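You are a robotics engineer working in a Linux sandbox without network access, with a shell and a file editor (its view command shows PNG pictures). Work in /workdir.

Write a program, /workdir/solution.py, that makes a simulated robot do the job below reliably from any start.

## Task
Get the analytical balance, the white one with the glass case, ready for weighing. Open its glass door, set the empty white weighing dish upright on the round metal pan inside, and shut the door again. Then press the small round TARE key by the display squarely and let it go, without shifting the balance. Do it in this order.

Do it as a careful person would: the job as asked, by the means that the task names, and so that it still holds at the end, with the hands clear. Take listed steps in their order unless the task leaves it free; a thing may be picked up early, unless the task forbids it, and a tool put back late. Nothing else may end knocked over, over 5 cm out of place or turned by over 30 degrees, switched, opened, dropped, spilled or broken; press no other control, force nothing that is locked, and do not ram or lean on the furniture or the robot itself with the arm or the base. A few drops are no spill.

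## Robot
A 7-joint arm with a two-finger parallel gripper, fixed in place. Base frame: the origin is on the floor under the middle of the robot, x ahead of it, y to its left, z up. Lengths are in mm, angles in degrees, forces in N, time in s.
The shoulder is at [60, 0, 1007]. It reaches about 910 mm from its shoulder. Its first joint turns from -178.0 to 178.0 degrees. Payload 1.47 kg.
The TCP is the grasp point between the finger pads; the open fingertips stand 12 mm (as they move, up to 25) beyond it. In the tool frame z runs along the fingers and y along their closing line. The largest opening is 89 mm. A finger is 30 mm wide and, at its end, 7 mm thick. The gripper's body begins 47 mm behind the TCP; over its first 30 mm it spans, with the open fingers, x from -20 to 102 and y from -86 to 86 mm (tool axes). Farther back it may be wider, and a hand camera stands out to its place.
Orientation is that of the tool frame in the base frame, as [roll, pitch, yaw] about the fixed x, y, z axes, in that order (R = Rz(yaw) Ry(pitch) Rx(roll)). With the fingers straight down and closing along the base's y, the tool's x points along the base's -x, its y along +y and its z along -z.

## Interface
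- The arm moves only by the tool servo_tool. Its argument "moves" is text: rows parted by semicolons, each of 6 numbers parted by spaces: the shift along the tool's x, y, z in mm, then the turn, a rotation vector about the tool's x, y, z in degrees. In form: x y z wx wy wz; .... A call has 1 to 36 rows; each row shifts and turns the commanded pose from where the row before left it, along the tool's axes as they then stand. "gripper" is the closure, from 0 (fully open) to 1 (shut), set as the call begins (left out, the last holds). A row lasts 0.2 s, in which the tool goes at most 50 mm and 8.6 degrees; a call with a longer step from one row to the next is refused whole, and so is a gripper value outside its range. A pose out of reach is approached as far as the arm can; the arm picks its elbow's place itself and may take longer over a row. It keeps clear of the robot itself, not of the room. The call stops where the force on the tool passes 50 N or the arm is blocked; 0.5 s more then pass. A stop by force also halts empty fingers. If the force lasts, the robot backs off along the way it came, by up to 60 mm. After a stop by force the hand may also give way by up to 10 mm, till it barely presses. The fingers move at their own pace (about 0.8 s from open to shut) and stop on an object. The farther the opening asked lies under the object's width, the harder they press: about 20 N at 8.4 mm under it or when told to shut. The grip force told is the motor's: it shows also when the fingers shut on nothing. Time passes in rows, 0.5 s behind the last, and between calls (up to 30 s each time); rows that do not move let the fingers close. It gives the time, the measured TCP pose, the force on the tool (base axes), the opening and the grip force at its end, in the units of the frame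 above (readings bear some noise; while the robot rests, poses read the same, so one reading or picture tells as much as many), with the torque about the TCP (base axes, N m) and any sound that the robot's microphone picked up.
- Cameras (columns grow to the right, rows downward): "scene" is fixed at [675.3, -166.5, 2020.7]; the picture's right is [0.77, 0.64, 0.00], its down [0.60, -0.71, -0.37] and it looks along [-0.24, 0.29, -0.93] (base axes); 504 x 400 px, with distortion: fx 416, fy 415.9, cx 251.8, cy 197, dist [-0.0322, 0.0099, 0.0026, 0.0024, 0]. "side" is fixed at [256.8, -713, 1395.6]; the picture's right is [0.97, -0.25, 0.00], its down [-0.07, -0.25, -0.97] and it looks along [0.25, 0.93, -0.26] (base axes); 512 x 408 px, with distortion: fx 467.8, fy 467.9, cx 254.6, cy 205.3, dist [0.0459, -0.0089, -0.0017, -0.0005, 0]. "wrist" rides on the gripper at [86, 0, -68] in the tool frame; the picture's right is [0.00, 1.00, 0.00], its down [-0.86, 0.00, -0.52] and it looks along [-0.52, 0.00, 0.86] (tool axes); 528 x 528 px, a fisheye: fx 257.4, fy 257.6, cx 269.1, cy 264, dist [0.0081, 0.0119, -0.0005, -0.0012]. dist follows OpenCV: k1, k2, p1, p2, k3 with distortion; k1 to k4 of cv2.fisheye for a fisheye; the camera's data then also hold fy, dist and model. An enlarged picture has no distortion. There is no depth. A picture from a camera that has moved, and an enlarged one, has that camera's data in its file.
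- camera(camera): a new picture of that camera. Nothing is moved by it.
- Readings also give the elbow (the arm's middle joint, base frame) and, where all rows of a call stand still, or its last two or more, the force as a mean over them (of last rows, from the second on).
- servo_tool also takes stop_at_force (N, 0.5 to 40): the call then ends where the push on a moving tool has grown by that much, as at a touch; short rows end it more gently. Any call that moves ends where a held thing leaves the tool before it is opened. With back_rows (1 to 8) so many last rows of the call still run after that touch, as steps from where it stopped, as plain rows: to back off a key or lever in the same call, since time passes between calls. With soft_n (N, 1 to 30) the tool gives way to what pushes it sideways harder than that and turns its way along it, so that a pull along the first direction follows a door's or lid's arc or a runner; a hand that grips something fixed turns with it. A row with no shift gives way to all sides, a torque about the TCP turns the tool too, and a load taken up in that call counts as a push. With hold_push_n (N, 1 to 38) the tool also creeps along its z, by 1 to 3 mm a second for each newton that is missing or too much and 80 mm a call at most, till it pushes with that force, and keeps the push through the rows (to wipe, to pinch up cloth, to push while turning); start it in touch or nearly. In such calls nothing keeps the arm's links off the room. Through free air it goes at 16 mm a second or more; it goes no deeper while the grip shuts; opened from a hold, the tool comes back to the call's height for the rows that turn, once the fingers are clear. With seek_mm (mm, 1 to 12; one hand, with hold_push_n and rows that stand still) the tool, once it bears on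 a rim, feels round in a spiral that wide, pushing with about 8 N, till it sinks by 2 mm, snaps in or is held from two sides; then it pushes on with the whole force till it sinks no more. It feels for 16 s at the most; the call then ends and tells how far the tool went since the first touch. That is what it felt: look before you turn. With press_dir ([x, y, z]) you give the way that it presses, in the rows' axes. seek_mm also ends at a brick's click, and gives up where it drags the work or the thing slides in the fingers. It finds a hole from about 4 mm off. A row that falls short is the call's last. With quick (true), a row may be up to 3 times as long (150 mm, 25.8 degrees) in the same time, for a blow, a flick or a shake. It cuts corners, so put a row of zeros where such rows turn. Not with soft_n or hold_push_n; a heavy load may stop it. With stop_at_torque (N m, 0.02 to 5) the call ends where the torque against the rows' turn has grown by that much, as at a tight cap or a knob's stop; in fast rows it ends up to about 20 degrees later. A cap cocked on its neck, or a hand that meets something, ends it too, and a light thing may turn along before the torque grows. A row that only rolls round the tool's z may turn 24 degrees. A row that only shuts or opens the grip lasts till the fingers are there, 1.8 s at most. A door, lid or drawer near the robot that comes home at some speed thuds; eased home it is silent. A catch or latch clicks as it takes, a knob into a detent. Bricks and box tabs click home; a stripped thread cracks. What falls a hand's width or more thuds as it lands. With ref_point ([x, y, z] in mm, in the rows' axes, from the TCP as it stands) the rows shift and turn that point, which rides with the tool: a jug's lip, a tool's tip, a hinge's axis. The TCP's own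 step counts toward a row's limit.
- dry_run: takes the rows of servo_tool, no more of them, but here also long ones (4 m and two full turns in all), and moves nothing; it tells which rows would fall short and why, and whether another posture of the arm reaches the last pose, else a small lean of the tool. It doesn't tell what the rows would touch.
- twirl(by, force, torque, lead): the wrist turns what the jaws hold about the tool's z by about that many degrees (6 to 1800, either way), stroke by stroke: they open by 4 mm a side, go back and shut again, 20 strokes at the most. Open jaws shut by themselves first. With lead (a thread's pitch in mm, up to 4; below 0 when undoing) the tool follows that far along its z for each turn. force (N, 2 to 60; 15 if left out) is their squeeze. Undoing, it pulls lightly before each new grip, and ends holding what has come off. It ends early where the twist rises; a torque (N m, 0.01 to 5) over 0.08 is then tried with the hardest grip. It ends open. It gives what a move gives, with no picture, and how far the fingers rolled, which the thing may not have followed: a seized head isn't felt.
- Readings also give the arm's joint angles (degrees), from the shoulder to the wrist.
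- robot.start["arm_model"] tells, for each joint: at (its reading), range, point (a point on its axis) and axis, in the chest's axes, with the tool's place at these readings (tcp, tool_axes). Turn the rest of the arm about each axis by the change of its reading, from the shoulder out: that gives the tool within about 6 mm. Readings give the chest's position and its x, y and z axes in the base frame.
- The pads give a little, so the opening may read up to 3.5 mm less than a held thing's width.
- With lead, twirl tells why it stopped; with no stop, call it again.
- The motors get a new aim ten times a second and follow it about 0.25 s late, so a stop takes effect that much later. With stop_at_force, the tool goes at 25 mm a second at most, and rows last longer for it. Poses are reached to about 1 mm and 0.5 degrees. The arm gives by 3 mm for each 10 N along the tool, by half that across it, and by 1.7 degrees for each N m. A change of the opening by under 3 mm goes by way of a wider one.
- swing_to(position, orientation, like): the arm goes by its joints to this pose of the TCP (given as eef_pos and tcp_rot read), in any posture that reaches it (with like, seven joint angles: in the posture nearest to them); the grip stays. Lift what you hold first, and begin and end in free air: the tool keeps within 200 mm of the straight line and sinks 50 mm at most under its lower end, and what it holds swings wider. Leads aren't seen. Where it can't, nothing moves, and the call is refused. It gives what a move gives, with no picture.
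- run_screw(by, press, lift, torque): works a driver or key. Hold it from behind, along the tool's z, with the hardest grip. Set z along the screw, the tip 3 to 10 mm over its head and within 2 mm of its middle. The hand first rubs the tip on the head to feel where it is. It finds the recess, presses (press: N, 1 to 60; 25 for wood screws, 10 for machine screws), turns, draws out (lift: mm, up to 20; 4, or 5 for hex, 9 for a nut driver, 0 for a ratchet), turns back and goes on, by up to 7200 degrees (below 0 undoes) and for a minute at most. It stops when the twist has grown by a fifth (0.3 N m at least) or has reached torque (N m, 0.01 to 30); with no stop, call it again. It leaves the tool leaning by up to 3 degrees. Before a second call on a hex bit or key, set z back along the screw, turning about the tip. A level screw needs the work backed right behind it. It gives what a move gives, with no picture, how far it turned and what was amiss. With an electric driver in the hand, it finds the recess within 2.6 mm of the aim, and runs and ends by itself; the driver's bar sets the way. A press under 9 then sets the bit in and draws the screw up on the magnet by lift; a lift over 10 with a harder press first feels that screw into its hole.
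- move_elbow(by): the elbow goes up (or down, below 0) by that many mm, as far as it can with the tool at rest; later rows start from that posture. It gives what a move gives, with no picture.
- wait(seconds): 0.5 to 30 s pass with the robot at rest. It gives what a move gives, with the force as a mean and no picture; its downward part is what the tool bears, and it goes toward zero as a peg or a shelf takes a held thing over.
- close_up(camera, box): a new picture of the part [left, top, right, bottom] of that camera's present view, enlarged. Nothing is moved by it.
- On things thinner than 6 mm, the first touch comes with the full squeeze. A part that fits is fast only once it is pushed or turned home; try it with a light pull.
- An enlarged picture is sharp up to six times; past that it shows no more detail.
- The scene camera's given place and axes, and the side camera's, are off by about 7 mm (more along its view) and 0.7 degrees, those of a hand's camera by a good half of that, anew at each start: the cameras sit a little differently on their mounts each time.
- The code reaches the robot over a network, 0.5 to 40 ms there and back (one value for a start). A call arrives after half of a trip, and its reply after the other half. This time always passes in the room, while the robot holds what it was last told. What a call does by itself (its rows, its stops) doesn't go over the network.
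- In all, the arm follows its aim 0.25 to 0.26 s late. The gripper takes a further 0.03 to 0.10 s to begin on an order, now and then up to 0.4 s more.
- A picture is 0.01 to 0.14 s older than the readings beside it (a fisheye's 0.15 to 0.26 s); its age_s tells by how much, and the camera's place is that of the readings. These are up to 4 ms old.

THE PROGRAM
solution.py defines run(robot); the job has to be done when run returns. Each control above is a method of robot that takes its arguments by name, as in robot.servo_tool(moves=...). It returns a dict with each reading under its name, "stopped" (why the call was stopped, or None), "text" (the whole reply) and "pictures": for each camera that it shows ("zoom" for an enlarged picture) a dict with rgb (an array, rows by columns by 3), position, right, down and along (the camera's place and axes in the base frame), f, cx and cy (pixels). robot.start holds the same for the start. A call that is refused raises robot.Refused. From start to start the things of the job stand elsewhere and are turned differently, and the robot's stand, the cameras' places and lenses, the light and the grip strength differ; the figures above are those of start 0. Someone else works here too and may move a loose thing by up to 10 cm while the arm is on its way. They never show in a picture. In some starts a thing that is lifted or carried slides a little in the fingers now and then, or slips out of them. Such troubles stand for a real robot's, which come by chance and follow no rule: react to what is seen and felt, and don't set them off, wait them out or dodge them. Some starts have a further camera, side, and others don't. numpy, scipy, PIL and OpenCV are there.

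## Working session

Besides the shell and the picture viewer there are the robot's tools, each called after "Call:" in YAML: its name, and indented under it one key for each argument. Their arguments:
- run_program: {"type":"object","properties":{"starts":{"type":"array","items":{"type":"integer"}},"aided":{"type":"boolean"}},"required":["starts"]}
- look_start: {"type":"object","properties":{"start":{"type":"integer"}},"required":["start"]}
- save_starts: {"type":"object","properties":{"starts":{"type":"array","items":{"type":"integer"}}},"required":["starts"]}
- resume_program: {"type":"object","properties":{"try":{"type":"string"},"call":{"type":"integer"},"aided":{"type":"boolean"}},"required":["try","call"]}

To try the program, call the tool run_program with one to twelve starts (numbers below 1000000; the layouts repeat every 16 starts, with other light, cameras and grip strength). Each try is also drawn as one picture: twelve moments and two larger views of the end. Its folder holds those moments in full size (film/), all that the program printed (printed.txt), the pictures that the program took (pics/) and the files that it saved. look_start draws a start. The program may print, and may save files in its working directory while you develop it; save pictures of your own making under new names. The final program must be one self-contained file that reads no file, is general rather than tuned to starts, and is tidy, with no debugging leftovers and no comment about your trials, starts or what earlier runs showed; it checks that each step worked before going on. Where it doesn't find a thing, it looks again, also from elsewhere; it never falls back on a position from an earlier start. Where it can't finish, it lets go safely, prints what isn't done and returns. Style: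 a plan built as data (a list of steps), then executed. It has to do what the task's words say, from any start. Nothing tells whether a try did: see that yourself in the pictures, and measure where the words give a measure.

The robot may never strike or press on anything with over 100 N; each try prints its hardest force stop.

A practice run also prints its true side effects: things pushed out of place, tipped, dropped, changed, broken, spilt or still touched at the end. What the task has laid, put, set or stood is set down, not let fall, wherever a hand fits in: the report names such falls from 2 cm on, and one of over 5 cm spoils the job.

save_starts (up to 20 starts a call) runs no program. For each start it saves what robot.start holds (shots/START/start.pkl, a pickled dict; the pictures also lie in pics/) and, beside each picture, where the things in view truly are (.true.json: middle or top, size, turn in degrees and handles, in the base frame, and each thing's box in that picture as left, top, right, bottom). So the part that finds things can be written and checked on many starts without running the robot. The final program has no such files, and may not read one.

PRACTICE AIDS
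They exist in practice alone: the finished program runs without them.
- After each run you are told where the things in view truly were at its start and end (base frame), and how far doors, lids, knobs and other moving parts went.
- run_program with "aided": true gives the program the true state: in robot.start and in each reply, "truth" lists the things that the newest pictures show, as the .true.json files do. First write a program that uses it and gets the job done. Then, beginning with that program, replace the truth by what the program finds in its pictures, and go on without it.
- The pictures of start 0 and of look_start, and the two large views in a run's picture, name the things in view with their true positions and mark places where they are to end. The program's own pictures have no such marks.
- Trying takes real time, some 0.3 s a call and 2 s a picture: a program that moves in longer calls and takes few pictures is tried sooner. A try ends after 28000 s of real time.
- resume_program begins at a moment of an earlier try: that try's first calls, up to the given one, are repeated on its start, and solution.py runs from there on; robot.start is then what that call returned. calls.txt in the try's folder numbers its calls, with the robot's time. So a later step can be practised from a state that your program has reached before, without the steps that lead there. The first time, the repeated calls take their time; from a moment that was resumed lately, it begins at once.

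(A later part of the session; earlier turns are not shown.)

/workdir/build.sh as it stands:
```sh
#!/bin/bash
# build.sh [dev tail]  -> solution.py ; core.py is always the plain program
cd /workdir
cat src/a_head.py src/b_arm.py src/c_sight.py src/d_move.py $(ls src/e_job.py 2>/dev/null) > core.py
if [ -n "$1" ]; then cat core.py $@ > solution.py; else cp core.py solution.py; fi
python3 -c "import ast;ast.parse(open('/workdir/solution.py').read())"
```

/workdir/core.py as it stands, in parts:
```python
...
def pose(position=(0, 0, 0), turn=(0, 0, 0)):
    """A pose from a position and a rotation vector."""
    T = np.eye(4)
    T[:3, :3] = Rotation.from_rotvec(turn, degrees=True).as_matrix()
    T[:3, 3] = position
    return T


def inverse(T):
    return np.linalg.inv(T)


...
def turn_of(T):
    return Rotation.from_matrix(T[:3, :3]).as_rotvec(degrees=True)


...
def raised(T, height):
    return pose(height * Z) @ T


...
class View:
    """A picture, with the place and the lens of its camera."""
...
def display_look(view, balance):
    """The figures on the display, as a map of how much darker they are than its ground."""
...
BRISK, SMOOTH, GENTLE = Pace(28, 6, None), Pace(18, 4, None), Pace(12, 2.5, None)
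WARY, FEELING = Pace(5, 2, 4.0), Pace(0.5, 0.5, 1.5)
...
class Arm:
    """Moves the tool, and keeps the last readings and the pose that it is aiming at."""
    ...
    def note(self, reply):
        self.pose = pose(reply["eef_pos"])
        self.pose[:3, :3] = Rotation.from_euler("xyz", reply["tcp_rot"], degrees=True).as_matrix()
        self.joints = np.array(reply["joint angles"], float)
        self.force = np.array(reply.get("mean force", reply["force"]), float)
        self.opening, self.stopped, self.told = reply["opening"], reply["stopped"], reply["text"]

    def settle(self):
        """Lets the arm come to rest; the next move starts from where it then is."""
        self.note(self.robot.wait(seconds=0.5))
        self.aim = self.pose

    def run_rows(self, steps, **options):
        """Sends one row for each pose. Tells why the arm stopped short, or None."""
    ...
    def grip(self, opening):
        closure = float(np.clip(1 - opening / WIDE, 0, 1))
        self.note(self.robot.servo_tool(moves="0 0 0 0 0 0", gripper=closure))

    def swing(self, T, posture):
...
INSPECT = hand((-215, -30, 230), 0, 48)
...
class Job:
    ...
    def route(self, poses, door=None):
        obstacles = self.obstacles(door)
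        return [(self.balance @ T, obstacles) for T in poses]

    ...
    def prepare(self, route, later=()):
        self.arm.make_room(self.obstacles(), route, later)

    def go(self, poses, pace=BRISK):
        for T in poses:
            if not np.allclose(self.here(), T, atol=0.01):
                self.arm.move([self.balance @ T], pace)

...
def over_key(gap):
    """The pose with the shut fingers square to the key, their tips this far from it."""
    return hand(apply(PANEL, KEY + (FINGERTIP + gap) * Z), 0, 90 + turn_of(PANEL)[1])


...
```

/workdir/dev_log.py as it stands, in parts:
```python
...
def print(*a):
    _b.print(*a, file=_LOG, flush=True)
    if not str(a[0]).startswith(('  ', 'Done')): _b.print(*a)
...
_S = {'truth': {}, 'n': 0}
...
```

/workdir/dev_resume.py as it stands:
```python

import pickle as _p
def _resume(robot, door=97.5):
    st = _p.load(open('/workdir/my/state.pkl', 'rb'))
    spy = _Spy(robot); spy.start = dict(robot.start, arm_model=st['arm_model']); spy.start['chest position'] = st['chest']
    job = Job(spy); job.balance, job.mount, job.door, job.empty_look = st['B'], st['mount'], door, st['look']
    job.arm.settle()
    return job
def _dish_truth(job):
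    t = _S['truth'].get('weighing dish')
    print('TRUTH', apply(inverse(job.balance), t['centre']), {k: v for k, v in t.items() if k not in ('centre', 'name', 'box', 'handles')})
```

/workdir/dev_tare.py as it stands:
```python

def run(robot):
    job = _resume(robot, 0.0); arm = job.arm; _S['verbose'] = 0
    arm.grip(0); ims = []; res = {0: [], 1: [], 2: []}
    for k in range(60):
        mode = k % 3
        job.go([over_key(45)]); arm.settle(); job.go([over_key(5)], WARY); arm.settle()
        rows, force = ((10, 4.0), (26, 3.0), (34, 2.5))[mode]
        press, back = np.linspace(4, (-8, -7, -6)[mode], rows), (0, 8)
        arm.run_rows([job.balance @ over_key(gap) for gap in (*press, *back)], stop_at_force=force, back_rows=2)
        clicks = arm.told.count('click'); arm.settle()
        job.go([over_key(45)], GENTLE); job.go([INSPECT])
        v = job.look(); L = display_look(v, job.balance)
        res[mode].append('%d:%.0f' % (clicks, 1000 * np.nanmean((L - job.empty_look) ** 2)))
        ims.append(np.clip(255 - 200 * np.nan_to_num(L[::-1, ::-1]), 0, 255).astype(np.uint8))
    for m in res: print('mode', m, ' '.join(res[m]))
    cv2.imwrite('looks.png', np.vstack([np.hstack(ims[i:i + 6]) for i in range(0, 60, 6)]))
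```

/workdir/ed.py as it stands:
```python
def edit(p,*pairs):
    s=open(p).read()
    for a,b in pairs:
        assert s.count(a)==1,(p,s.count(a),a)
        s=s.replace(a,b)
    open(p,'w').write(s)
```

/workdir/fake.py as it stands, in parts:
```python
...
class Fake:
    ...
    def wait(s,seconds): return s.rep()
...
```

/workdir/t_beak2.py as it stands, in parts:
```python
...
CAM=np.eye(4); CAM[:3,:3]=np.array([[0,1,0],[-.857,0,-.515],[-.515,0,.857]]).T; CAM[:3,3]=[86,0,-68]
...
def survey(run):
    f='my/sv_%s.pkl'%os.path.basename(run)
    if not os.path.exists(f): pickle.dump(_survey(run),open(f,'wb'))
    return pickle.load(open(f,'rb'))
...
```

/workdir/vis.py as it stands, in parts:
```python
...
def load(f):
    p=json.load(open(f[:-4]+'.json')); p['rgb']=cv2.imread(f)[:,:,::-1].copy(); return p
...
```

Call:
resume_program:
  try: "031_start5008"
  call: 168
  aided: true

```text
start 5008: the program crashed; ended at 371 s after 71 calls; force stops 0; side effects: none; picture: runs/033_start5008/film.png
truly, at the start (base frame, mm): analytical balance door middle [449.0, 375.0, 1118.0], turned to 0.0 degrees (shut 0.0, open 100.0); weighing dish middle [702.0, -38.0, 912.0], turned -33.0 degrees; analytical balance pan top [509.0, 438.0, 974.0], turned 45.0 degrees; analytical balance tare key middle [417.0, 276.0, 956.0], slid to -0.0 (shut 0.0, open 2.0)
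truly, at the end (base frame, mm): analytical balance door middle [449.0, 375.0, 1118.0], turned to 0.0 degrees (shut 0.0, open 100.0); weighing dish middle [510.0, 438.0, 986.0], turned -27.0 degrees; analytical balance pan top [509.0, 438.0, 974.0], turned 45.0 degrees; analytical balance tare key middle [417.0, 276.0, 956.0], slid to -0.0 (shut 0.0, open 2.0); analytical balance middle [486.0, 415.0, 1092.0], turned 45.0 degrees; analytical balance weighing pan middle [509.0, 438.0, 970.0], slid to 0.0 (shut 0.0, open 1.0)
truly, parts that move: analytical balance door turns from 0 (shut) to 100 (open) degrees: 0 at the start, 0 to 0 on the way, 0 at the end; analytical balance tare key slides from 0 (shut) to 2 (open) mm: -0 at the start, -0 to -0 on the way, -0 at the end; analytical balance weighing pan slides from 0 (shut) to 1 (open) mm: 0 at the start, 0 to 0 on the way, 0 at the end; archive drawer slides from 0 (shut) to 380 (open) mm: 0 at the start, 0 to 0 on the way, 0 at the end
Traceback (most recent call last):
  File "solution.py", line 1333, in run
    job.go([over_key(45)], GENTLE); job.go([INSPECT])
                                    ~~~~~~^^^^^^^^^^^
  File "solution.py", line 749, in go
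    self.arm.move([self.balance @ T], pace)
    ~~~~~~~~~~~~~^^^^^^^^^^^^^^^^^^^^^^^^^^
  File "solution.py", line 597, in move
    raise Trouble(f"a move was cut short: {why}")
<run_path>.Trouble: a move was cut short: the tool fell short by 26 mm
```

```bash
cd /workdir; python3 - <<'E'
from ed import edit
edit('dev_tare.py',("        job.go([over_key(45)]); arm.settle(); job.go","        print('  joints', arm.joints); job.prepare(job.route([over_key(45), over_key(0), over_key(45), INSPECT]))\n        job.go([over_key(45)]); arm.settle(); job.go"))
E
./build.sh dev_log.py dev_resume.py dev_tare.py; python3 -c "
import pickle;print(pickle.load(open('my/state.pkl','rb'))['arm_model']['range'])"
```

```text
[[-175.0, 175.0], [-116.0, 118.0], [-175.0, 175.0], [-3.0, 181.0], [-175.0, 175.0], [-95.0, 178.0], [-175.0, 175.0]]
```

Call:
resume_program:
  try: "031_start5008"
  call: 168
  aided: true

```text
start 5008: the program crashed; ended at 373 s after 71 calls; force stops 0; side effects: none; picture: runs/034_start5008/film.png
truly, at the start (base frame, mm): analytical balance door middle [449.0, 375.0, 1118.0], turned to 0.0 degrees (shut 0.0, open 100.0); weighing dish middle [702.0, -38.0, 912.0], turned -33.0 degrees; analytical balance pan top [509.0, 438.0, 974.0], turned 45.0 degrees; analytical balance tare key middle [417.0, 276.0, 956.0], slid to -0.0 (shut 0.0, open 2.0)
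truly, at the end (base frame, mm): analytical balance door middle [449.0, 375.0, 1118.0], turned to 0.0 degrees (shut 0.0, open 100.0); weighing dish middle [510.0, 438.0, 986.0], turned -27.0 degrees; analytical balance pan top [509.0, 438.0, 974.0], turned 45.0 degrees; analytical balance tare key middle [417.0, 276.0, 956.0], slid to -0.0 (shut 0.0, open 2.0); analytical balance middle [486.0, 415.0, 1092.0], turned 45.0 degrees; analytical balance weighing pan middle [509.0, 438.0, 970.0], slid to 0.0 (shut 0.0, open 1.0)
truly, parts that move: analytical balance door turns from 0 (shut) to 100 (open) degrees: 0 at the start, 0 to 0 on the way, 0 at the end; analytical balance tare key slides from 0 (shut) to 2 (open) mm: -0 at the start, -0 to -0 on the way, -0 at the end; analytical balance weighing pan slides from 0 (shut) to 1 (open) mm: 0 at the start, 0 to 0 on the way, 0 at the end; archive drawer slides from 0 (shut) to 380 (open) mm: 0 at the start, 0 to 0 on the way, 0 at the end
Traceback (most recent call last):
  File "solution.py", line 1334, in run
    job.go([over_key(45)], GENTLE); job.go([INSPECT])
                                    ~~~~~~^^^^^^^^^^^
  File "solution.py", line 749, in go
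    self.arm.move([self.balance @ T], pace)
    ~~~~~~~~~~~~~^^^^^^^^^^^^^^^^^^^^^^^^^^
  File "solution.py", line 597, in move
    raise Trouble(f"a move was cut short: {why}")
<run_path>.Trouble: a move was cut short: the tool fell short by 27 mm
```

```bash
cd /workdir; cat runs/034_start5008/log.txt | cut -c1-260; tail -5 runs/034_start5008/calls.txt
```

```text
  joints [ 43.8 -42.1  -4.2 144.4   1.1  35.6  -6.1]
   #7 servo_tool t272 at [-193.9  -49.8   93.7] F [-0.8  0.2  0.4] open 0.0 ['a touch in row 9; it went on from row 11', 'heard: click']
  joints [ 42.6 -42.2  -3.5 144.4   2.9  35.9  -7.6]
   #17 servo_tool t288 at [-191.8  -49.6   93.2] F [ 0.6 -0.3 -0.2] open 0.0 ['a touch in row 19; it went on from row 27', 'heard: click']
  joints [ 41.5 -41.7  -2.7 144.1   4.3  36.1  -9.1]
   #27 servo_tool t306 at [-192.7  -49.7   92.7] F [-0.5  0.5 -0.1] open 0.0 ['a touch in row 28; it went on from row 35', 'heard: click']
  joints [ 40.  -41.6  -1.4 143.7   5.5  36.4  -9.1]
   #37 servo_tool t320 at [-193.   -48.8   94.7] F [ 0.3 -0.3  0.1] open 0.0 ['a touch in row 9; it went on from row 11', 'heard: click']
  joints [ 39.2 -42.   -0.6 143.9   6.3  36.7 -10.1]
   #47 servo_tool t336 at [-192.3  -48.6   93. ] F [ 0.6 -0.4 -0.2] open 0.0 ['a touch in row 20; it went on from row 27', 'heard: click']
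  joints [ 38.2 -42.   -0.4 143.8   8.   36.7 -11.5]
   #57 servo_tool t354 at [-192.3  -48.7   91.6] F [ 0.1  0.4 -0.3] open 0.0 ['a touch in row 28; it went on from row 35', 'heard: click, click, click']
  joints [ 37.4 -42.9   1.2 144.1   8.8  36.5 -11.6]
   #67 servo_tool t368 at [-192.8  -50.1   95.1] F [ 0.9 -0.2  0.9] open 0.0 ['a touch in row 9; it went on from row 11', 'heard: click']
235 368.1 s servo_tool
236 369.1 s wait
237 370.3 s servo_tool
238 371.8 s servo_tool
239 372.8 s wait
```

View /workdir/runs/034_start5008/film.png

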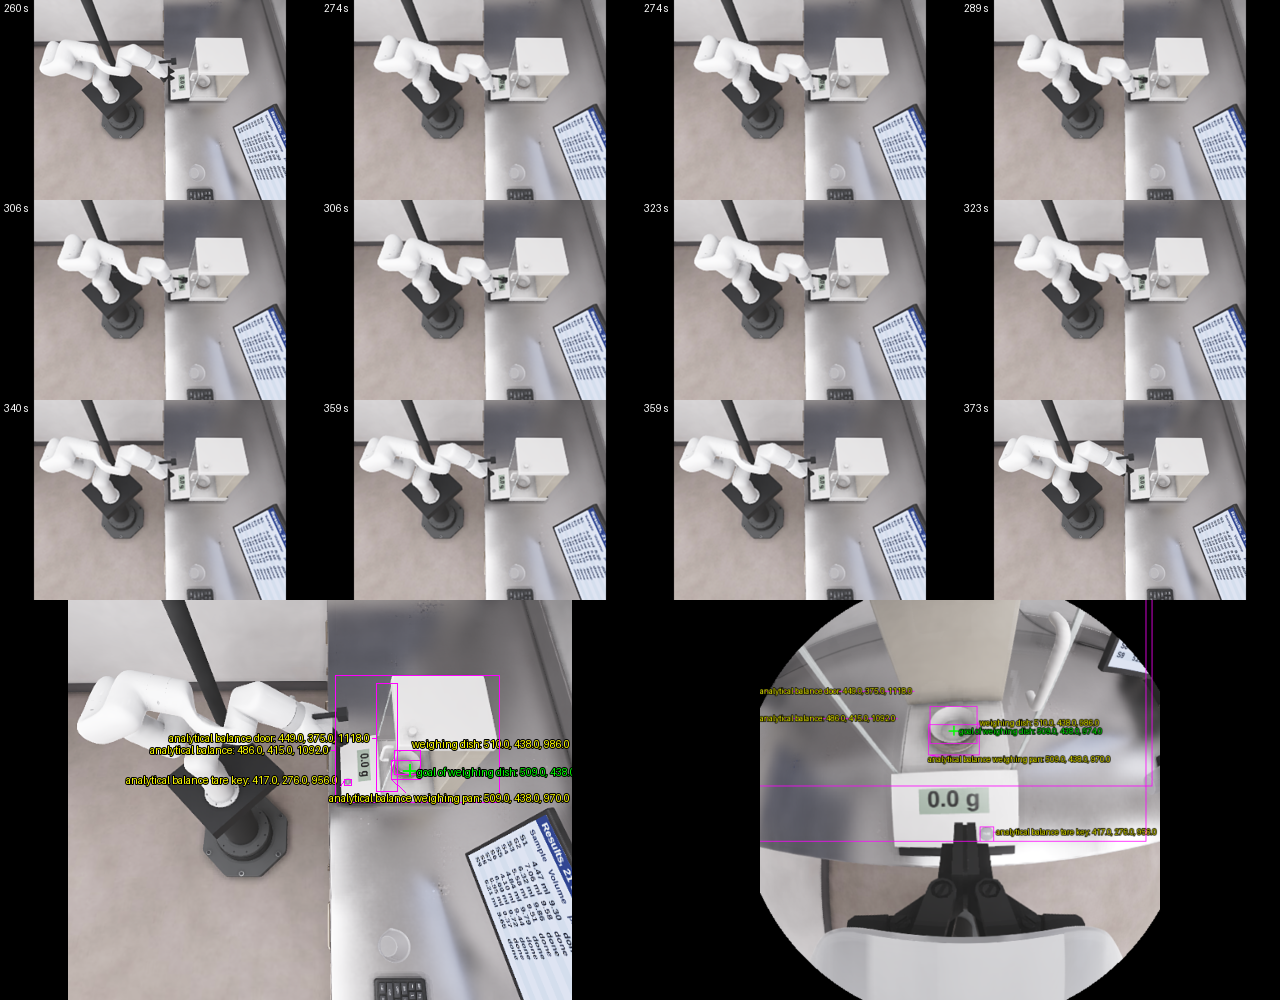

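```bash
cd /workdir; cat > dev_told.py <<'E'

_hind = Arm.hindrance
def _h(self):
    why = _hind(self)
    if why and 'fell' in why:
        print('SHORT', why, inverse(_S['job'].balance) @ self.aim[:, 3], inverse(_S['job'].balance) @ self.pose[:, 3]); print('TOLD', self.told)
        for _ in range(2):
            self.note(self.robot.wait(seconds=0.5)); print('THEN', inverse(_S['job'].balance) @ self.pose[:, 3], self.joints)
        return _hind(self)
    return why
Arm.hindrance = _h
E
./build.sh dev_log.py dev_resume.py dev_told.py dev_tare.py
```

```text
(no output)
```

Call:
resume_program:
  try: "031_start5008"
  call: 168
  aided: true

```text
start 5008: the program crashed; ended at 376 s after 73 calls; force stops 0; side effects: none; picture: runs/035_start5008/film.png
truly, at the start (base frame, mm): analytical balance door middle [449.0, 375.0, 1118.0], turned to 0.0 degrees (shut 0.0, open 100.0); weighing dish middle [702.0, -38.0, 912.0], turned -33.0 degrees; analytical balance pan top [509.0, 438.0, 974.0], turned 45.0 degrees; analytical balance tare key middle [417.0, 276.0, 956.0], slid to -0.0 (shut 0.0, open 2.0)
truly, at the end (base frame, mm): analytical balance door middle [449.0, 375.0, 1118.0], turned to 0.0 degrees (shut 0.0, open 100.0); weighing dish middle [510.0, 438.0, 986.0], turned -27.0 degrees; analytical balance pan top [509.0, 438.0, 974.0], turned 45.0 degrees; analytical balance tare key middle [417.0, 276.0, 956.0], slid to -0.0 (shut 0.0, open 2.0); analytical balance middle [486.0, 415.0, 1092.0], turned 45.0 degrees; analytical balance weighing pan middle [509.0, 438.0, 970.0], slid to 0.0 (shut 0.0, open 1.0)
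truly, parts that move: analytical balance door turns from 0 (shut) to 100 (open) degrees: 0 at the start, 0 to 0 on the way, 0 at the end; analytical balance tare key slides from 0 (shut) to 2 (open) mm: -0 at the start, -0 to -0 on the way, -0 at the end; analytical balance weighing pan slides from 0 (shut) to 1 (open) mm: 0 at the start, 0 to 0 on the way, 0 at the end; archive drawer slides from 0 (shut) to 380 (open) mm: 0 at the start, 0 to 0 on the way, 0 at the end
SHORT the tool fell short by 27 mm [-215.  -30.  230.    1.] [-217.9  -18.4  254.2    1. ]
TOLD t: 372.5
eef_pos: [368.8, 272.0, 1154.7]
tcp_rot: [-178.8, -45.8, 43.2]
force: [1.0, -0.7, 0.4]
moment: [-0.01, 0.0, 0.0]
opening: 0.0
gripper_force: 22.4
joint angles: [36.7, -44.7, 2.8, 144.0, 10.1, 35.3, -10.0]
elbow: [-76.9, -100.2, 1253.9]
joints allow a turn about the tool's z of: [120.0, -190.0]
chest position: [0.1, 0.0, 1007.0]
chest axes: [[1.0, 0.0, 0.0], [0.0, 1.0, 0.0], [0.0, 0.0, 1.0]]
THEN [-217.9  -18.3  254.3    1. ] [ 36.8 -44.7   2.7 144.   10.1  35.3 -10. ]
THEN [-217.9  -18.3  254.3    1. ] [ 36.8 -44.7   2.7 144.   10.1  35.3 -10. ]
Traceback (most recent call last):
  File "solution.py", line 1345, in run
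    job.go([over_key(45)], GENTLE); job.go([INSPECT])
                                    ~~~~~~^^^^^^^^^^^
  File "solution.py", line 749, in go
    self.arm.move([self.balance @ T], pace)
    ~~~~~~~~~~~~~^^^^^^^^^^^^^^^^^^^^^^^^^^
  File "solution.py", line 597, in move
    raise Trouble(f"a move was cut short: {why}")
<run_path>.Trouble: a move was cut short: the tool fell short by 27 mm
```

```bash
cd /workdir; cat > dev_told.py <<'E'

_note = Arm.note
def _n(self, reply):
    _note(self, reply)
    if 50 < _S['n'] < 90 and _S.get('job') and _S['job'].balance is not None:
        B = inverse(_S['job'].balance); D = inverse(self.aim) @ self.pose
        print('T', _S['n'], reply['t'], (B @ self.pose)[:3, 3], 'off', D[:3, 3], turn_of(D), self.joints)
Arm.note = _n
_rr = Arm.run_rows
def _r(self, steps, **o):
    if 66 < _S['n'] < 72: print('ROWS', len(steps), [np.r_[(inverse(a) @ b)[:3, 3], turn_of(inverse(a) @ b)] for a, b in zip([self.aim, *steps], steps)][:2])
    return _rr(self, steps, **o)
Arm.run_rows = _r
E
./build.sh dev_log.py dev_resume.py dev_told.py dev_tare.py
```

```text
(no output)
```

Call:
resume_program:
  try: "031_start5008"
  call: 168
  aided: true

```text
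start 5008: the program crashed; ended at 372 s after 71 calls; force stops 0; side effects: none; picture: runs/036_start5008/film.png
truly, at the start (base frame, mm): analytical balance door middle [449.0, 375.0, 1118.0], turned to 0.0 degrees (shut 0.0, open 100.0); weighing dish middle [702.0, -38.0, 912.0], turned -33.0 degrees; analytical balance pan top [509.0, 438.0, 974.0], turned 45.0 degrees; analytical balance tare key middle [417.0, 276.0, 956.0], slid to -0.0 (shut 0.0, open 2.0)
truly, at the end (base frame, mm): analytical balance door middle [449.0, 375.0, 1118.0], turned to 0.0 degrees (shut 0.0, open 100.0); weighing dish middle [510.0, 438.0, 986.0], turned -27.0 degrees; analytical balance pan top [509.0, 438.0, 974.0], turned 45.0 degrees; analytical balance tare key middle [417.0, 276.0, 956.0], slid to -0.0 (shut 0.0, open 2.0); analytical balance middle [486.0, 415.0, 1092.0], turned 45.0 degrees; analytical balance weighing pan middle [509.0, 438.0, 970.0], slid to 0.0 (shut 0.0, open 1.0)
truly, parts that move: analytical balance door turns from 0 (shut) to 100 (open) degrees: 0 at the start, 0 to 0 on the way, 0 at the end; analytical balance tare key slides from 0 (shut) to 2 (open) mm: -0 at the start, -0 to -0 on the way, -0 at the end; analytical balance weighing pan slides from 0 (shut) to 1 (open) mm: 0 at the start, 0 to 0 on the way, 0 at the end; archive drawer slides from 0 (shut) to 380 (open) mm: 0 at the start, 0 to 0 on the way, 0 at the end
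192.8  -49.9   92.4] off [-0.9 -0.1 -3.6] [ 0.  -0.1 -0.4] [ 35.6 -18.9   0.8 137.6   4.3  43.7 -11.7]
T 58 354.9 [-192.6  -49.8   92.2] off [-0.7 -0.2 -3.4] [ 0.  -0.1 -0.4] [ 35.7 -18.9   0.8 137.6   4.3  43.7 -11.7]
T 59 356.1 [-202.9  -50.3  126.4] off [ 0.   0.3 -2.1] [0.3 0.1 0.3] [ 35.3 -22.7   0.5 135.1   4.5  49.8 -11.4]
T 60 357.4 [-217.4  -26.3  234.4] off [ 1.2 -3.7 -4.9] [0.2 0.6 0.3] [ 37.4 -42.8   1.  144.1   9.2  36.7 -11.7]
T 61 358.4 [-217.2  -26.7  234.4] off [ 1.3 -3.3 -4.7] [0.3 0.5 0.4] [ 37.5 -42.7   0.9 144.1   9.2  36.7 -11.8]
T 63 360.4 [-199.6  -53.8  122.4] off [1.9 3.8 2.7] [0.1 0.  0.1] [ 34.3 -21.7   1.2 135.    4.5  49.  -12. ]
T 64 361.4 [-200.   -53.6  122.4] off [1.5 3.6 2.6] [-0.   0.1  0.1] [ 34.3 -21.9   1.2 135.1   4.5  49.  -12. ]
T 65 363.6 [-191.6  -50.9   83.3] off [-2.6  0.9  2.4] [-0.  -0.5  0.1] [ 34.4 -17.9   1.9 138.1   4.7  42.6 -11.7]
T 66 364.6 [-191.6  -51.    83.8] off [-2.4  1.   1.9] [-0.  -0.4  0.1] [ 34.4 -18.    1.9 138.    4.7  42.6 -11.7]
T 67 367.8 [-192.7  -49.7   94.9] off [-0.  -0.3 -6. ] [-0.2 -0.1 -0.3] [ 34.3 -19.1   2.1 137.3   4.5  44.1 -11.7]
T 68 368.9 [-192.6  -49.6   94.6] off [-0.1 -0.4 -5.7] [-0.2 -0.1 -0.3] [ 34.3 -19.    2.1 137.3   4.5  44.1 -11.7]
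ROWS 3 [array([ -0. ,   0.2, -10.4,   0.1,   0. ,   0.1]), array([  0. ,   0.1, -10.4,   0.1,   0. ,   0.1])]
T 69 370.0 [-201.   -47.3  129.6] off [ 2.8 -2.7 -4.6] [ 0.3 -0.1 -0.2] [ 34.3 -22.4   1.9 134.3   4.8  50.5 -11.6]
ROWS 4 [array([  5.1,  -5. , -26.1,   0. ,   6. ,  -0. ]), array([  7.8,  -5. , -25.4,   0. ,   6. ,   0. ])]
T 70 371.3 [-218.7  -19.   253.8] off [ 13.2 -11.  -20.1] [0.1 4.  1.5] [ 36.8 -44.9   2.5 144.2  10.6  35.2 -10.5]
T 71 372.4 [-218.9  -19.2  254.6] off [ 13.6 -10.8 -20.9] [0.2 4.1 1.5] [ 36.8 -44.9   2.5 144.2  10.7  35.1 -10.6]
Traceback (most recent call last):
  File "solution.py", line 1347, in run
    job.go([over_key(45)], GENTLE); job.go([INSPECT])
                                    ~~~~~~^^^^^^^^^^^
  File "solution.py", line 749, in go
    self.arm.move([self.balance @ T], pace)
    ~~~~~~~~~~~~~^^^^^^^^^^^^^^^^^^^^^^^^^^
  File "solution.py", line 597, in move
    raise Trouble(f"a move was cut short: {why}")
<run_path>.Trouble: a move was cut short: the tool fell short by 26 mm
```

```bash
cd /workdir; grep -n swing_to runs/031_start5008/calls.txt | tail -2; cat > dev_drift.py <<'E'

Arm.hindrance = lambda self: self.stopped
def run(robot):
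    job = _resume(robot, 0.0); arm = job.arm
    arm.grip(0)
    def probe():
        arm.settle(); job.go([over_key(60)]); arm.settle(); job.go([INSPECT]); arm.settle()
        job.go([raised(INSPECT, 100)]); e = np.linalg.norm(arm.pose[:3, 3] - arm.aim[:3, 3]); arm.settle(); job.go([INSPECT]); arm.settle()
        return '%.1f' % e
    def reseat():
        arm.settle(); arm.swing(arm.aim, arm.joints)
    def press():
        job.go([over_key(45)]); arm.settle(); job.go([over_key(5)], GENTLE); arm.settle()
        arm.run_rows([job.balance @ over_key(gap) for gap in (*np.linspace(4, -8, 10), 0, 8)], stop_at_force=4, back_rows=2); arm.settle(); job.go([over_key(45)])
    def wary():
        for h in (10, 0): job.go([raised(INSPECT, h)], WARY)
    def plain():
        for h in (10, 0): job.go([raised(INSPECT, h)])
    for name, f, per, n in (('plain x6', plain, 3, 10), ('wary x4', wary, 2, 14), ('press x2', press, 2, 14)):
        out = []
        for k in range(n):
            for _ in range(per): f()
            out.append(probe())
            if float(out[-1]) > 4: break
        reseat()
        print(name, out, 'after swing', probe())
E
./build.sh dev_log.py dev_resume.py dev_drift.py
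```

```text
95:95 141.0 s swing_to
96:96 141.9 s swing_to
```

Call:
resume_program:
  try: "031_start5008"
  call: 168
  aided: true

```text
start 5008: the program crashed; ended at 752 s after 437 calls; force stops 0; side effects: none; picture: runs/037_start5008/film.png
truly, at the start (base frame, mm): analytical balance door middle [449.0, 375.0, 1118.0], turned to 0.0 degrees (shut 0.0, open 100.0); weighing dish middle [702.0, -38.0, 912.0], turned -33.0 degrees; analytical balance pan top [509.0, 438.0, 974.0], turned 45.0 degrees; analytical balance tare key middle [417.0, 276.0, 956.0], slid to -0.0 (shut 0.0, open 2.0)
truly, at the end (base frame, mm): analytical balance door middle [449.0, 375.0, 1118.0], turned to 0.0 degrees (shut 0.0, open 100.0); weighing dish middle [510.0, 438.0, 986.0], turned -27.0 degrees; analytical balance pan top [509.0, 438.0, 974.0], turned 45.0 degrees; analytical balance tare key middle [417.0, 276.0, 956.0], slid to -0.0 (shut 0.0, open 2.0); analytical balance weighing pan middle [509.0, 438.0, 970.0], slid to 0.0 (shut 0.0, open 1.0); analytical balance middle [486.0, 415.0, 1092.0], turned 45.0 degrees; archive drawer middle [375.0, 495.0, 747.0], slid to 0.0 (shut 0.0, open 380.0)
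truly, parts that move: analytical balance door turns from 0 (shut) to 100 (open) degrees: 0 at the start, 0 to 0 on the way, 0 at the end; analytical balance tare key slides from 0 (shut) to 2 (open) mm: -0 at the start, -0 to 1.1 on the way, -0 at the end; analytical balance weighing pan slides from 0 (shut) to 1 (open) mm: 0 at the start, 0 to 0 on the way, 0 at the end; archive drawer slides from 0 (shut) to 380 (open) mm: 0 at the start, 0 to 0 on the way, 0 at the end
plain x6 ['2.3', '1.8', '0.6', '1.0', '3.6', '1.4', '1.3', '1.7', '0.4', '1.0'] after swing 2.6
wary x4 ['2.9', '1.1', '2.2', '0.8', '2.0', '0.6', '2.0', '2.8', '2.1', '1.7', '0.4', '2.0', '1.5', '1.9'] after swing 0.6
Traceback (most recent call last):
  File "solution.py", line 1344, in run
    out.append(probe())
               ~~~~~^^
  File "solution.py", line 1328, in probe
    arm.settle(); job.go([over_key(60)]); arm.settle(); job.go([INSPECT]); arm.settle()
                  ~~~~~~^^^^^^^^^^^^^^^^
  File "solution.py", line 749, in go
    self.arm.move([self.balance @ T], pace)
    ~~~~~~~~~~~~~^^^^^^^^^^^^^^^^^^^^^^^^^^
  File "solution.py", line 595, in move
    why = self.try_move(poses, pace)
  File "solution.py", line 592, in try_move
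    return self.run_rows(densify([self.aim, *poses], pace.mm, pace.degrees), **options)
           ~~~~~~~~~~~~~^^^^^^^^^^^^^^^^^^^^^^^^^^^^^^^^^^^^^^^^^^^^^^^^^^^^^^^^^^^^^^^
  File "solution.py", line 577, in run_rows
    self.note(self.robot.servo_tool(moves="; ".join(rows), **options))
              ~~~~~~~~~~~~~~~~~~~~~^^^^^^^^^^^^^^^^^^^^^^^^^^^^^^^^^^
  File "solution.py", line 1259, in call
    try: reply = getattr(s.r, name)(**kw)
                 ~~~~~~~~~~~~~~~~~~^^^^^^
Refused: row 1 steps farther than a row can; nothing moved
```

```bash
cd /workdir; cat > dev_drift.py <<'E'

Arm.hindrance = lambda self: self.stopped
def run(robot):
    job = _resume(robot, 0.0); arm = job.arm
    arm.grip(0)
    def probe():
        arm.settle(); job.go([INSPECT]); arm.settle()
        job.go([raised(INSPECT, 100)]); e = np.linalg.norm(arm.pose[:3, 3] - arm.aim[:3, 3]); arm.settle(); job.go([INSPECT]); arm.settle()
        return '%.1f' % e
    def reseat():
        arm.settle(); arm.swing(arm.aim, arm.joints)
    def near():
        job.go([over_key(45)]); arm.settle(); job.go([over_key(5)], GENTLE); arm.settle()
    def press():
        near(); arm.run_rows([job.balance @ over_key(gap) for gap in (*np.linspace(4, -8, 10), 0, 8)], stop_at_force=4, back_rows=2); arm.settle(); job.go([over_key(45)])
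    def touch():
        near(); arm.run_rows([job.balance @ over_key(gap) for gap in np.linspace(4, -8, 10)], stop_at_force=4); job.go([over_key(45)])
    def press_swing():
        press(); reseat()
    for name, f, n in (('press+swing', press_swing, 11), ('touch', touch, 12), ('press', press, 9)):
        out = []
        for k in range(n):
            f(); out.append(probe())
            if float(out[-1]) > 5: break
        reseat()
        print(name, out, 'after swing', probe())
E
./build.sh dev_log.py dev_resume.py dev_drift.py
```

```text
(no output)
```

Call:
resume_program:
  try: "031_start5008"
  call: 168
  aided: true

```text
start 5008: the program ran to its end; ended at 847 s after 471 calls; force stops 0; side effects: none; picture: runs/038_start5008/film.png
truly, at the start (base frame, mm): analytical balance door middle [449.0, 375.0, 1118.0], turned to 0.0 degrees (shut 0.0, open 100.0); weighing dish middle [702.0, -38.0, 912.0], turned -33.0 degrees; analytical balance pan top [509.0, 438.0, 974.0], turned 45.0 degrees; analytical balance tare key middle [417.0, 276.0, 956.0], slid to -0.0 (shut 0.0, open 2.0)
truly, at the end (base frame, mm): analytical balance door middle [449.0, 375.0, 1118.0], turned to 0.0 degrees (shut 0.0, open 100.0); weighing dish middle [510.0, 438.0, 986.0], turned -26.0 degrees; analytical balance pan top [509.0, 438.0, 974.0], turned 45.0 degrees; analytical balance tare key middle [417.0, 276.0, 956.0], slid to -0.0 (shut 0.0, open 2.0); analytical balance middle [486.0, 415.0, 1092.0], turned 45.0 degrees; analytical balance weighing pan middle [509.0, 438.0, 970.0], slid to 0.0 (shut 0.0, open 1.0); archive drawer middle [375.0, 495.0, 747.0], slid to 0.0 (shut 0.0, open 380.0)
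truly, parts that move: analytical balance door turns from 0 (shut) to 100 (open) degrees: 0 at the start, 0 to 0 on the way, 0 at the end; analytical balance tare key slides from 0 (shut) to 2 (open) mm: -0 at the start, -0 to 1.6 on the way, -0 at the end; analytical balance weighing pan slides from 0 (shut) to 1 (open) mm: 0 at the start, 0 to 0 on the way, 0 at the end; archive drawer slides from 0 (shut) to 380 (open) mm: 0 at the start, 0 to 0 on the way, 0 at the end
press+swing ['0.8', '1.6', '2.4', '1.2', '1.5', '1.3', '2.7', '1.9', '0.8', '0.9', '2.1'] after swing 1.7
touch ['3.0', '4.0', '1.9', '2.7', '1.0', '1.3', '2.0', '2.4', '1.8', '2.9', '1.9', '2.3'] after swing 1.5
press ['1.3', '2.2', '1.8', '1.7', '1.7', '3.5', '12.1'] after swing 1.6
```

```bash
cd /workdir; python3 - <<'E'
from ed import edit
edit('dev_tare.py',("        print('  joints', arm.joints); job","        arm.settle(); arm.swing(arm.aim, arm.joints); job"))
E
./build.sh dev_log.py dev_resume.py dev_tare.py
```

```text
(no output)
```

Call:
resume_program:
  try: "031_start5008"
  call: 168
  aided: true

```text
start 5008: the program ran to its end; ended at 1333 s after 722 calls; force stops 0; side effects: none; picture: runs/039_start5008/film.png
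truly, at the start (base frame, mm): analytical balance door middle [449.0, 375.0, 1118.0], turned to 0.0 degrees (shut 0.0, open 100.0); weighing dish middle [702.0, -38.0, 912.0], turned -33.0 degrees; analytical balance pan top [509.0, 438.0, 974.0], turned 45.0 degrees; analytical balance tare key middle [417.0, 276.0, 956.0], slid to -0.0 (shut 0.0, open 2.0)
truly, at the end (base frame, mm): analytical balance door middle [449.0, 375.0, 1118.0], turned to 0.0 degrees (shut 0.0, open 100.0); weighing dish middle [510.0, 438.0, 986.0], turned -26.0 degrees; analytical balance pan top [509.0, 438.0, 974.0], turned 45.0 degrees; analytical balance tare key middle [417.0, 276.0, 956.0], slid to -0.0 (shut 0.0, open 2.0); analytical balance middle [486.0, 415.0, 1092.0], turned 45.0 degrees; analytical balance weighing pan middle [509.0, 438.0, 970.0], slid to 0.0 (shut 0.0, open 1.0); archive drawer middle [375.0, 495.0, 747.0], slid to 0.0 (shut 0.0, open 380.0)
truly, parts that move: analytical balance door turns from 0 (shut) to 100 (open) degrees: 0 at the start, 0 to 0 on the way, 0 at the end; analytical balance tare key slides from 0 (shut) to 2 (open) mm: -0 at the start, -0 to -0 on the way, -0 at the end; analytical balance weighing pan slides from 0 (shut) to 1 (open) mm: 0 at the start, 0 to 0 on the way, 0 at the end; archive drawer slides from 0 (shut) to 380 (open) mm: 0 at the start, 0 to 0 on the way, 0 at the end
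mode 0 1:8 1:7 1:8 1:9 2:175 1:8 1:9 1:8 1:7 1:8 1:8 1:8 1:8 1:7 1:7 1:8 2:9 1:8 1:9 1:9
mode 1 1:7 1:8 1:7 1:8 1:8 1:7 1:8 1:8 1:8 1:8 1:8 1:8 1:8 2:7 1:8 1:10 2:177 1:7 1:8 1:7
mode 2 1:8 2:10 1:9 1:7 1:8 1:8 1:7 1:6 2:10 1:7 1:8 1:8 1:8 1:9 1:7 1:8 2:8 1:8 2:7 1:8
```

```bash
cd /workdir; python3 -c "
import cv2;i=cv2.imread('runs/039_start5008/looks.png');cv2.imwrite('my/m.png',cv2.resize(i,None,fx=1.6,fy=1.6))"; grep -c . runs/039_start5008/log.txt; grep 'click, click' runs/039_start5008/log.txt | cut -c1-200
```

```text
63
   #69 servo_tool t365 at [-192.2  -49.1   92.2] F [-0.5  0.4 -0.5] open 0.0 ['a touch in row 29; it went on from row 35', 'heard: click, click']
   #153 servo_tool t487 at [-193.2  -49.5   94.9] F [-0.4 -0.1 -0.7] open 0.0 ['a touch in row 9; it went on from row 11', 'heard: click, click']
   #321 servo_tool t739 at [-192.3  -48.9   92.7] F [ 0.2 -0.4  0.3] open 0.0 ['a touch in row 28; it went on from row 35', 'heard: click, click']
   #489 servo_tool t987 at [-192.7  -50.    94.3] F [-0.4  0.1  0.4] open 0.0 ['a touch in row 20; it went on from row 27', 'heard: click, click']
   #585 servo_tool t1130 at [-192.5  -50.5   94.5] F [-0.3  0.7 -0.3] open 0.0 ['a touch in row 9; it went on from row 11', 'heard: click, click']
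   #597 servo_tool t1148 at [-191.5  -50.1   93.2] F [-0.2  0.4 -0.1] open 0.0 ['a touch in row 19; it went on from row 27', 'heard: click, click']
   #609 servo_tool t1168 at [-191.4  -49.4   93.3] F [-0.1 -0.6  0. ] open 0.0 ['a touch in row 31; it went on from row 35', 'heard: click, click']
   #681 servo_tool t1276 at [-192.1  -49.6   92.4] F [-0.5  0.1  0.9] open 0.0 ['a touch in row 27; it went on from row 35', 'heard: click, click']
```

View /workdir/my/m.png

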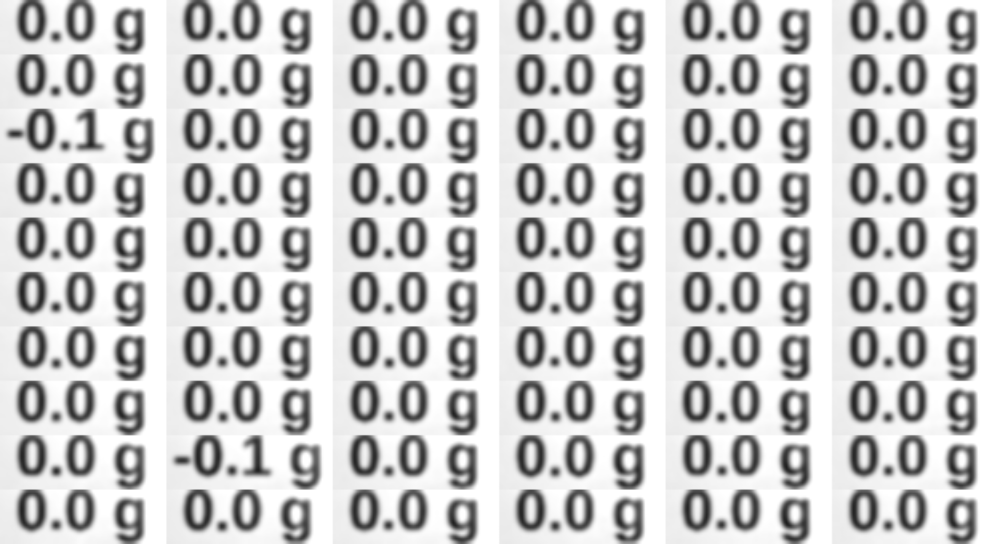

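```bash
cd /workdir; export OMP_NUM_THREADS=1; ./build.sh; cat > t_disp.py <<'E'
import glob,pickle,os,numpy as np,vis
from core import *
from t_beak2 import survey,CAM
from multiprocessing import Pool
def looks(run):
    f='my/looks_%s.pkl'%os.path.basename(run)
    if os.path.exists(f): return pickle.load(open(f,'rb'))
    fs=sorted(glob.glob(run+'/pics/*_wrist.png'))[1:]
    B,mount,_=survey(run); out=[]
    for p in fs:
        pic=vis.load(p); v=View(pic,mount)
        if np.linalg.norm((inverse(B)@v.stated@inverse(CAM))[:3,3]-INSPECT[:3,3])<15: out.append((p[-13:-10],pic))
    pickle.dump((B,mount,out),open(f,'wb')); return B,mount,out
def unlike(a,b):
    d=np.nan_to_num(a-b)
    return gaussian_filter1d((d**2).mean(0),5).max()
def one(run):
    B,mount,out=looks(run); s=run[-4:]
    L=[display_look(View(p,mount),B) for _,p in out]
    return s+' '+'  '.join('%s %.0f/%.0f'%(n,1000*np.nanmean((l-L[0])**2),1000*unlike(l,L[0])) for (n,_),l in list(zip(out,L))[1:])
if __name__=='__main__': print('\n'.join(Pool(2).map(one,sorted(glob.glob('runs/031_*')+glob.glob('runs/025_*')))))
E
time python3 t_disp.py
```

```text
3001 123 12/53  173 14/62  185 4/9
3114 133 10/50  184 10/51  196 1/2
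3230 129 11/51  179 10/51  191 1/4
3343 125 11/56  177 11/52  189 1/4
3456 129 11/56  180 12/53  192 2/4
3569 053 2/3  149 10/53  210 10/51  216 11/53  228 2/4
3682 165 9/48  216 11/50  228 2/6
3795 140 11/56  190 10/57  202 1/2
3908 127 11/51  177 10/56  189 1/2
4021 141 11/59  191 12/53  203 2/5
4134 157 10/51  206 10/51  218 1/3
4247 135 12/57  186 11/56  198 2/4
5008 103 1/3  148 10/55  200 10/55  212 43/221
5121 137 10/52  190 10/52  202 159/300  208 159/291  220 1/3
5234 146 12/54  200 11/53  212 1/2
5347 128 9/45  184 11/54  196 2/4
5460 127 10/51  179 11/58  191 2/4
5573 128 9/47  181 9/44  193 1/2
5686 138 11/58  191 12/58  203 2/6
5799 133 12/56  187 11/58  199 34/162
5912 153 10/54  205 11/55  217 2/5
6025 136 11/54  189 10/49  201 2/6
6138 162 10/51  217 12/61  229 1/2
6251 154 11/59  209 12/60  221 2/4
real	0m34.604s
user	1m1.668s
sys	0m3.417s
```

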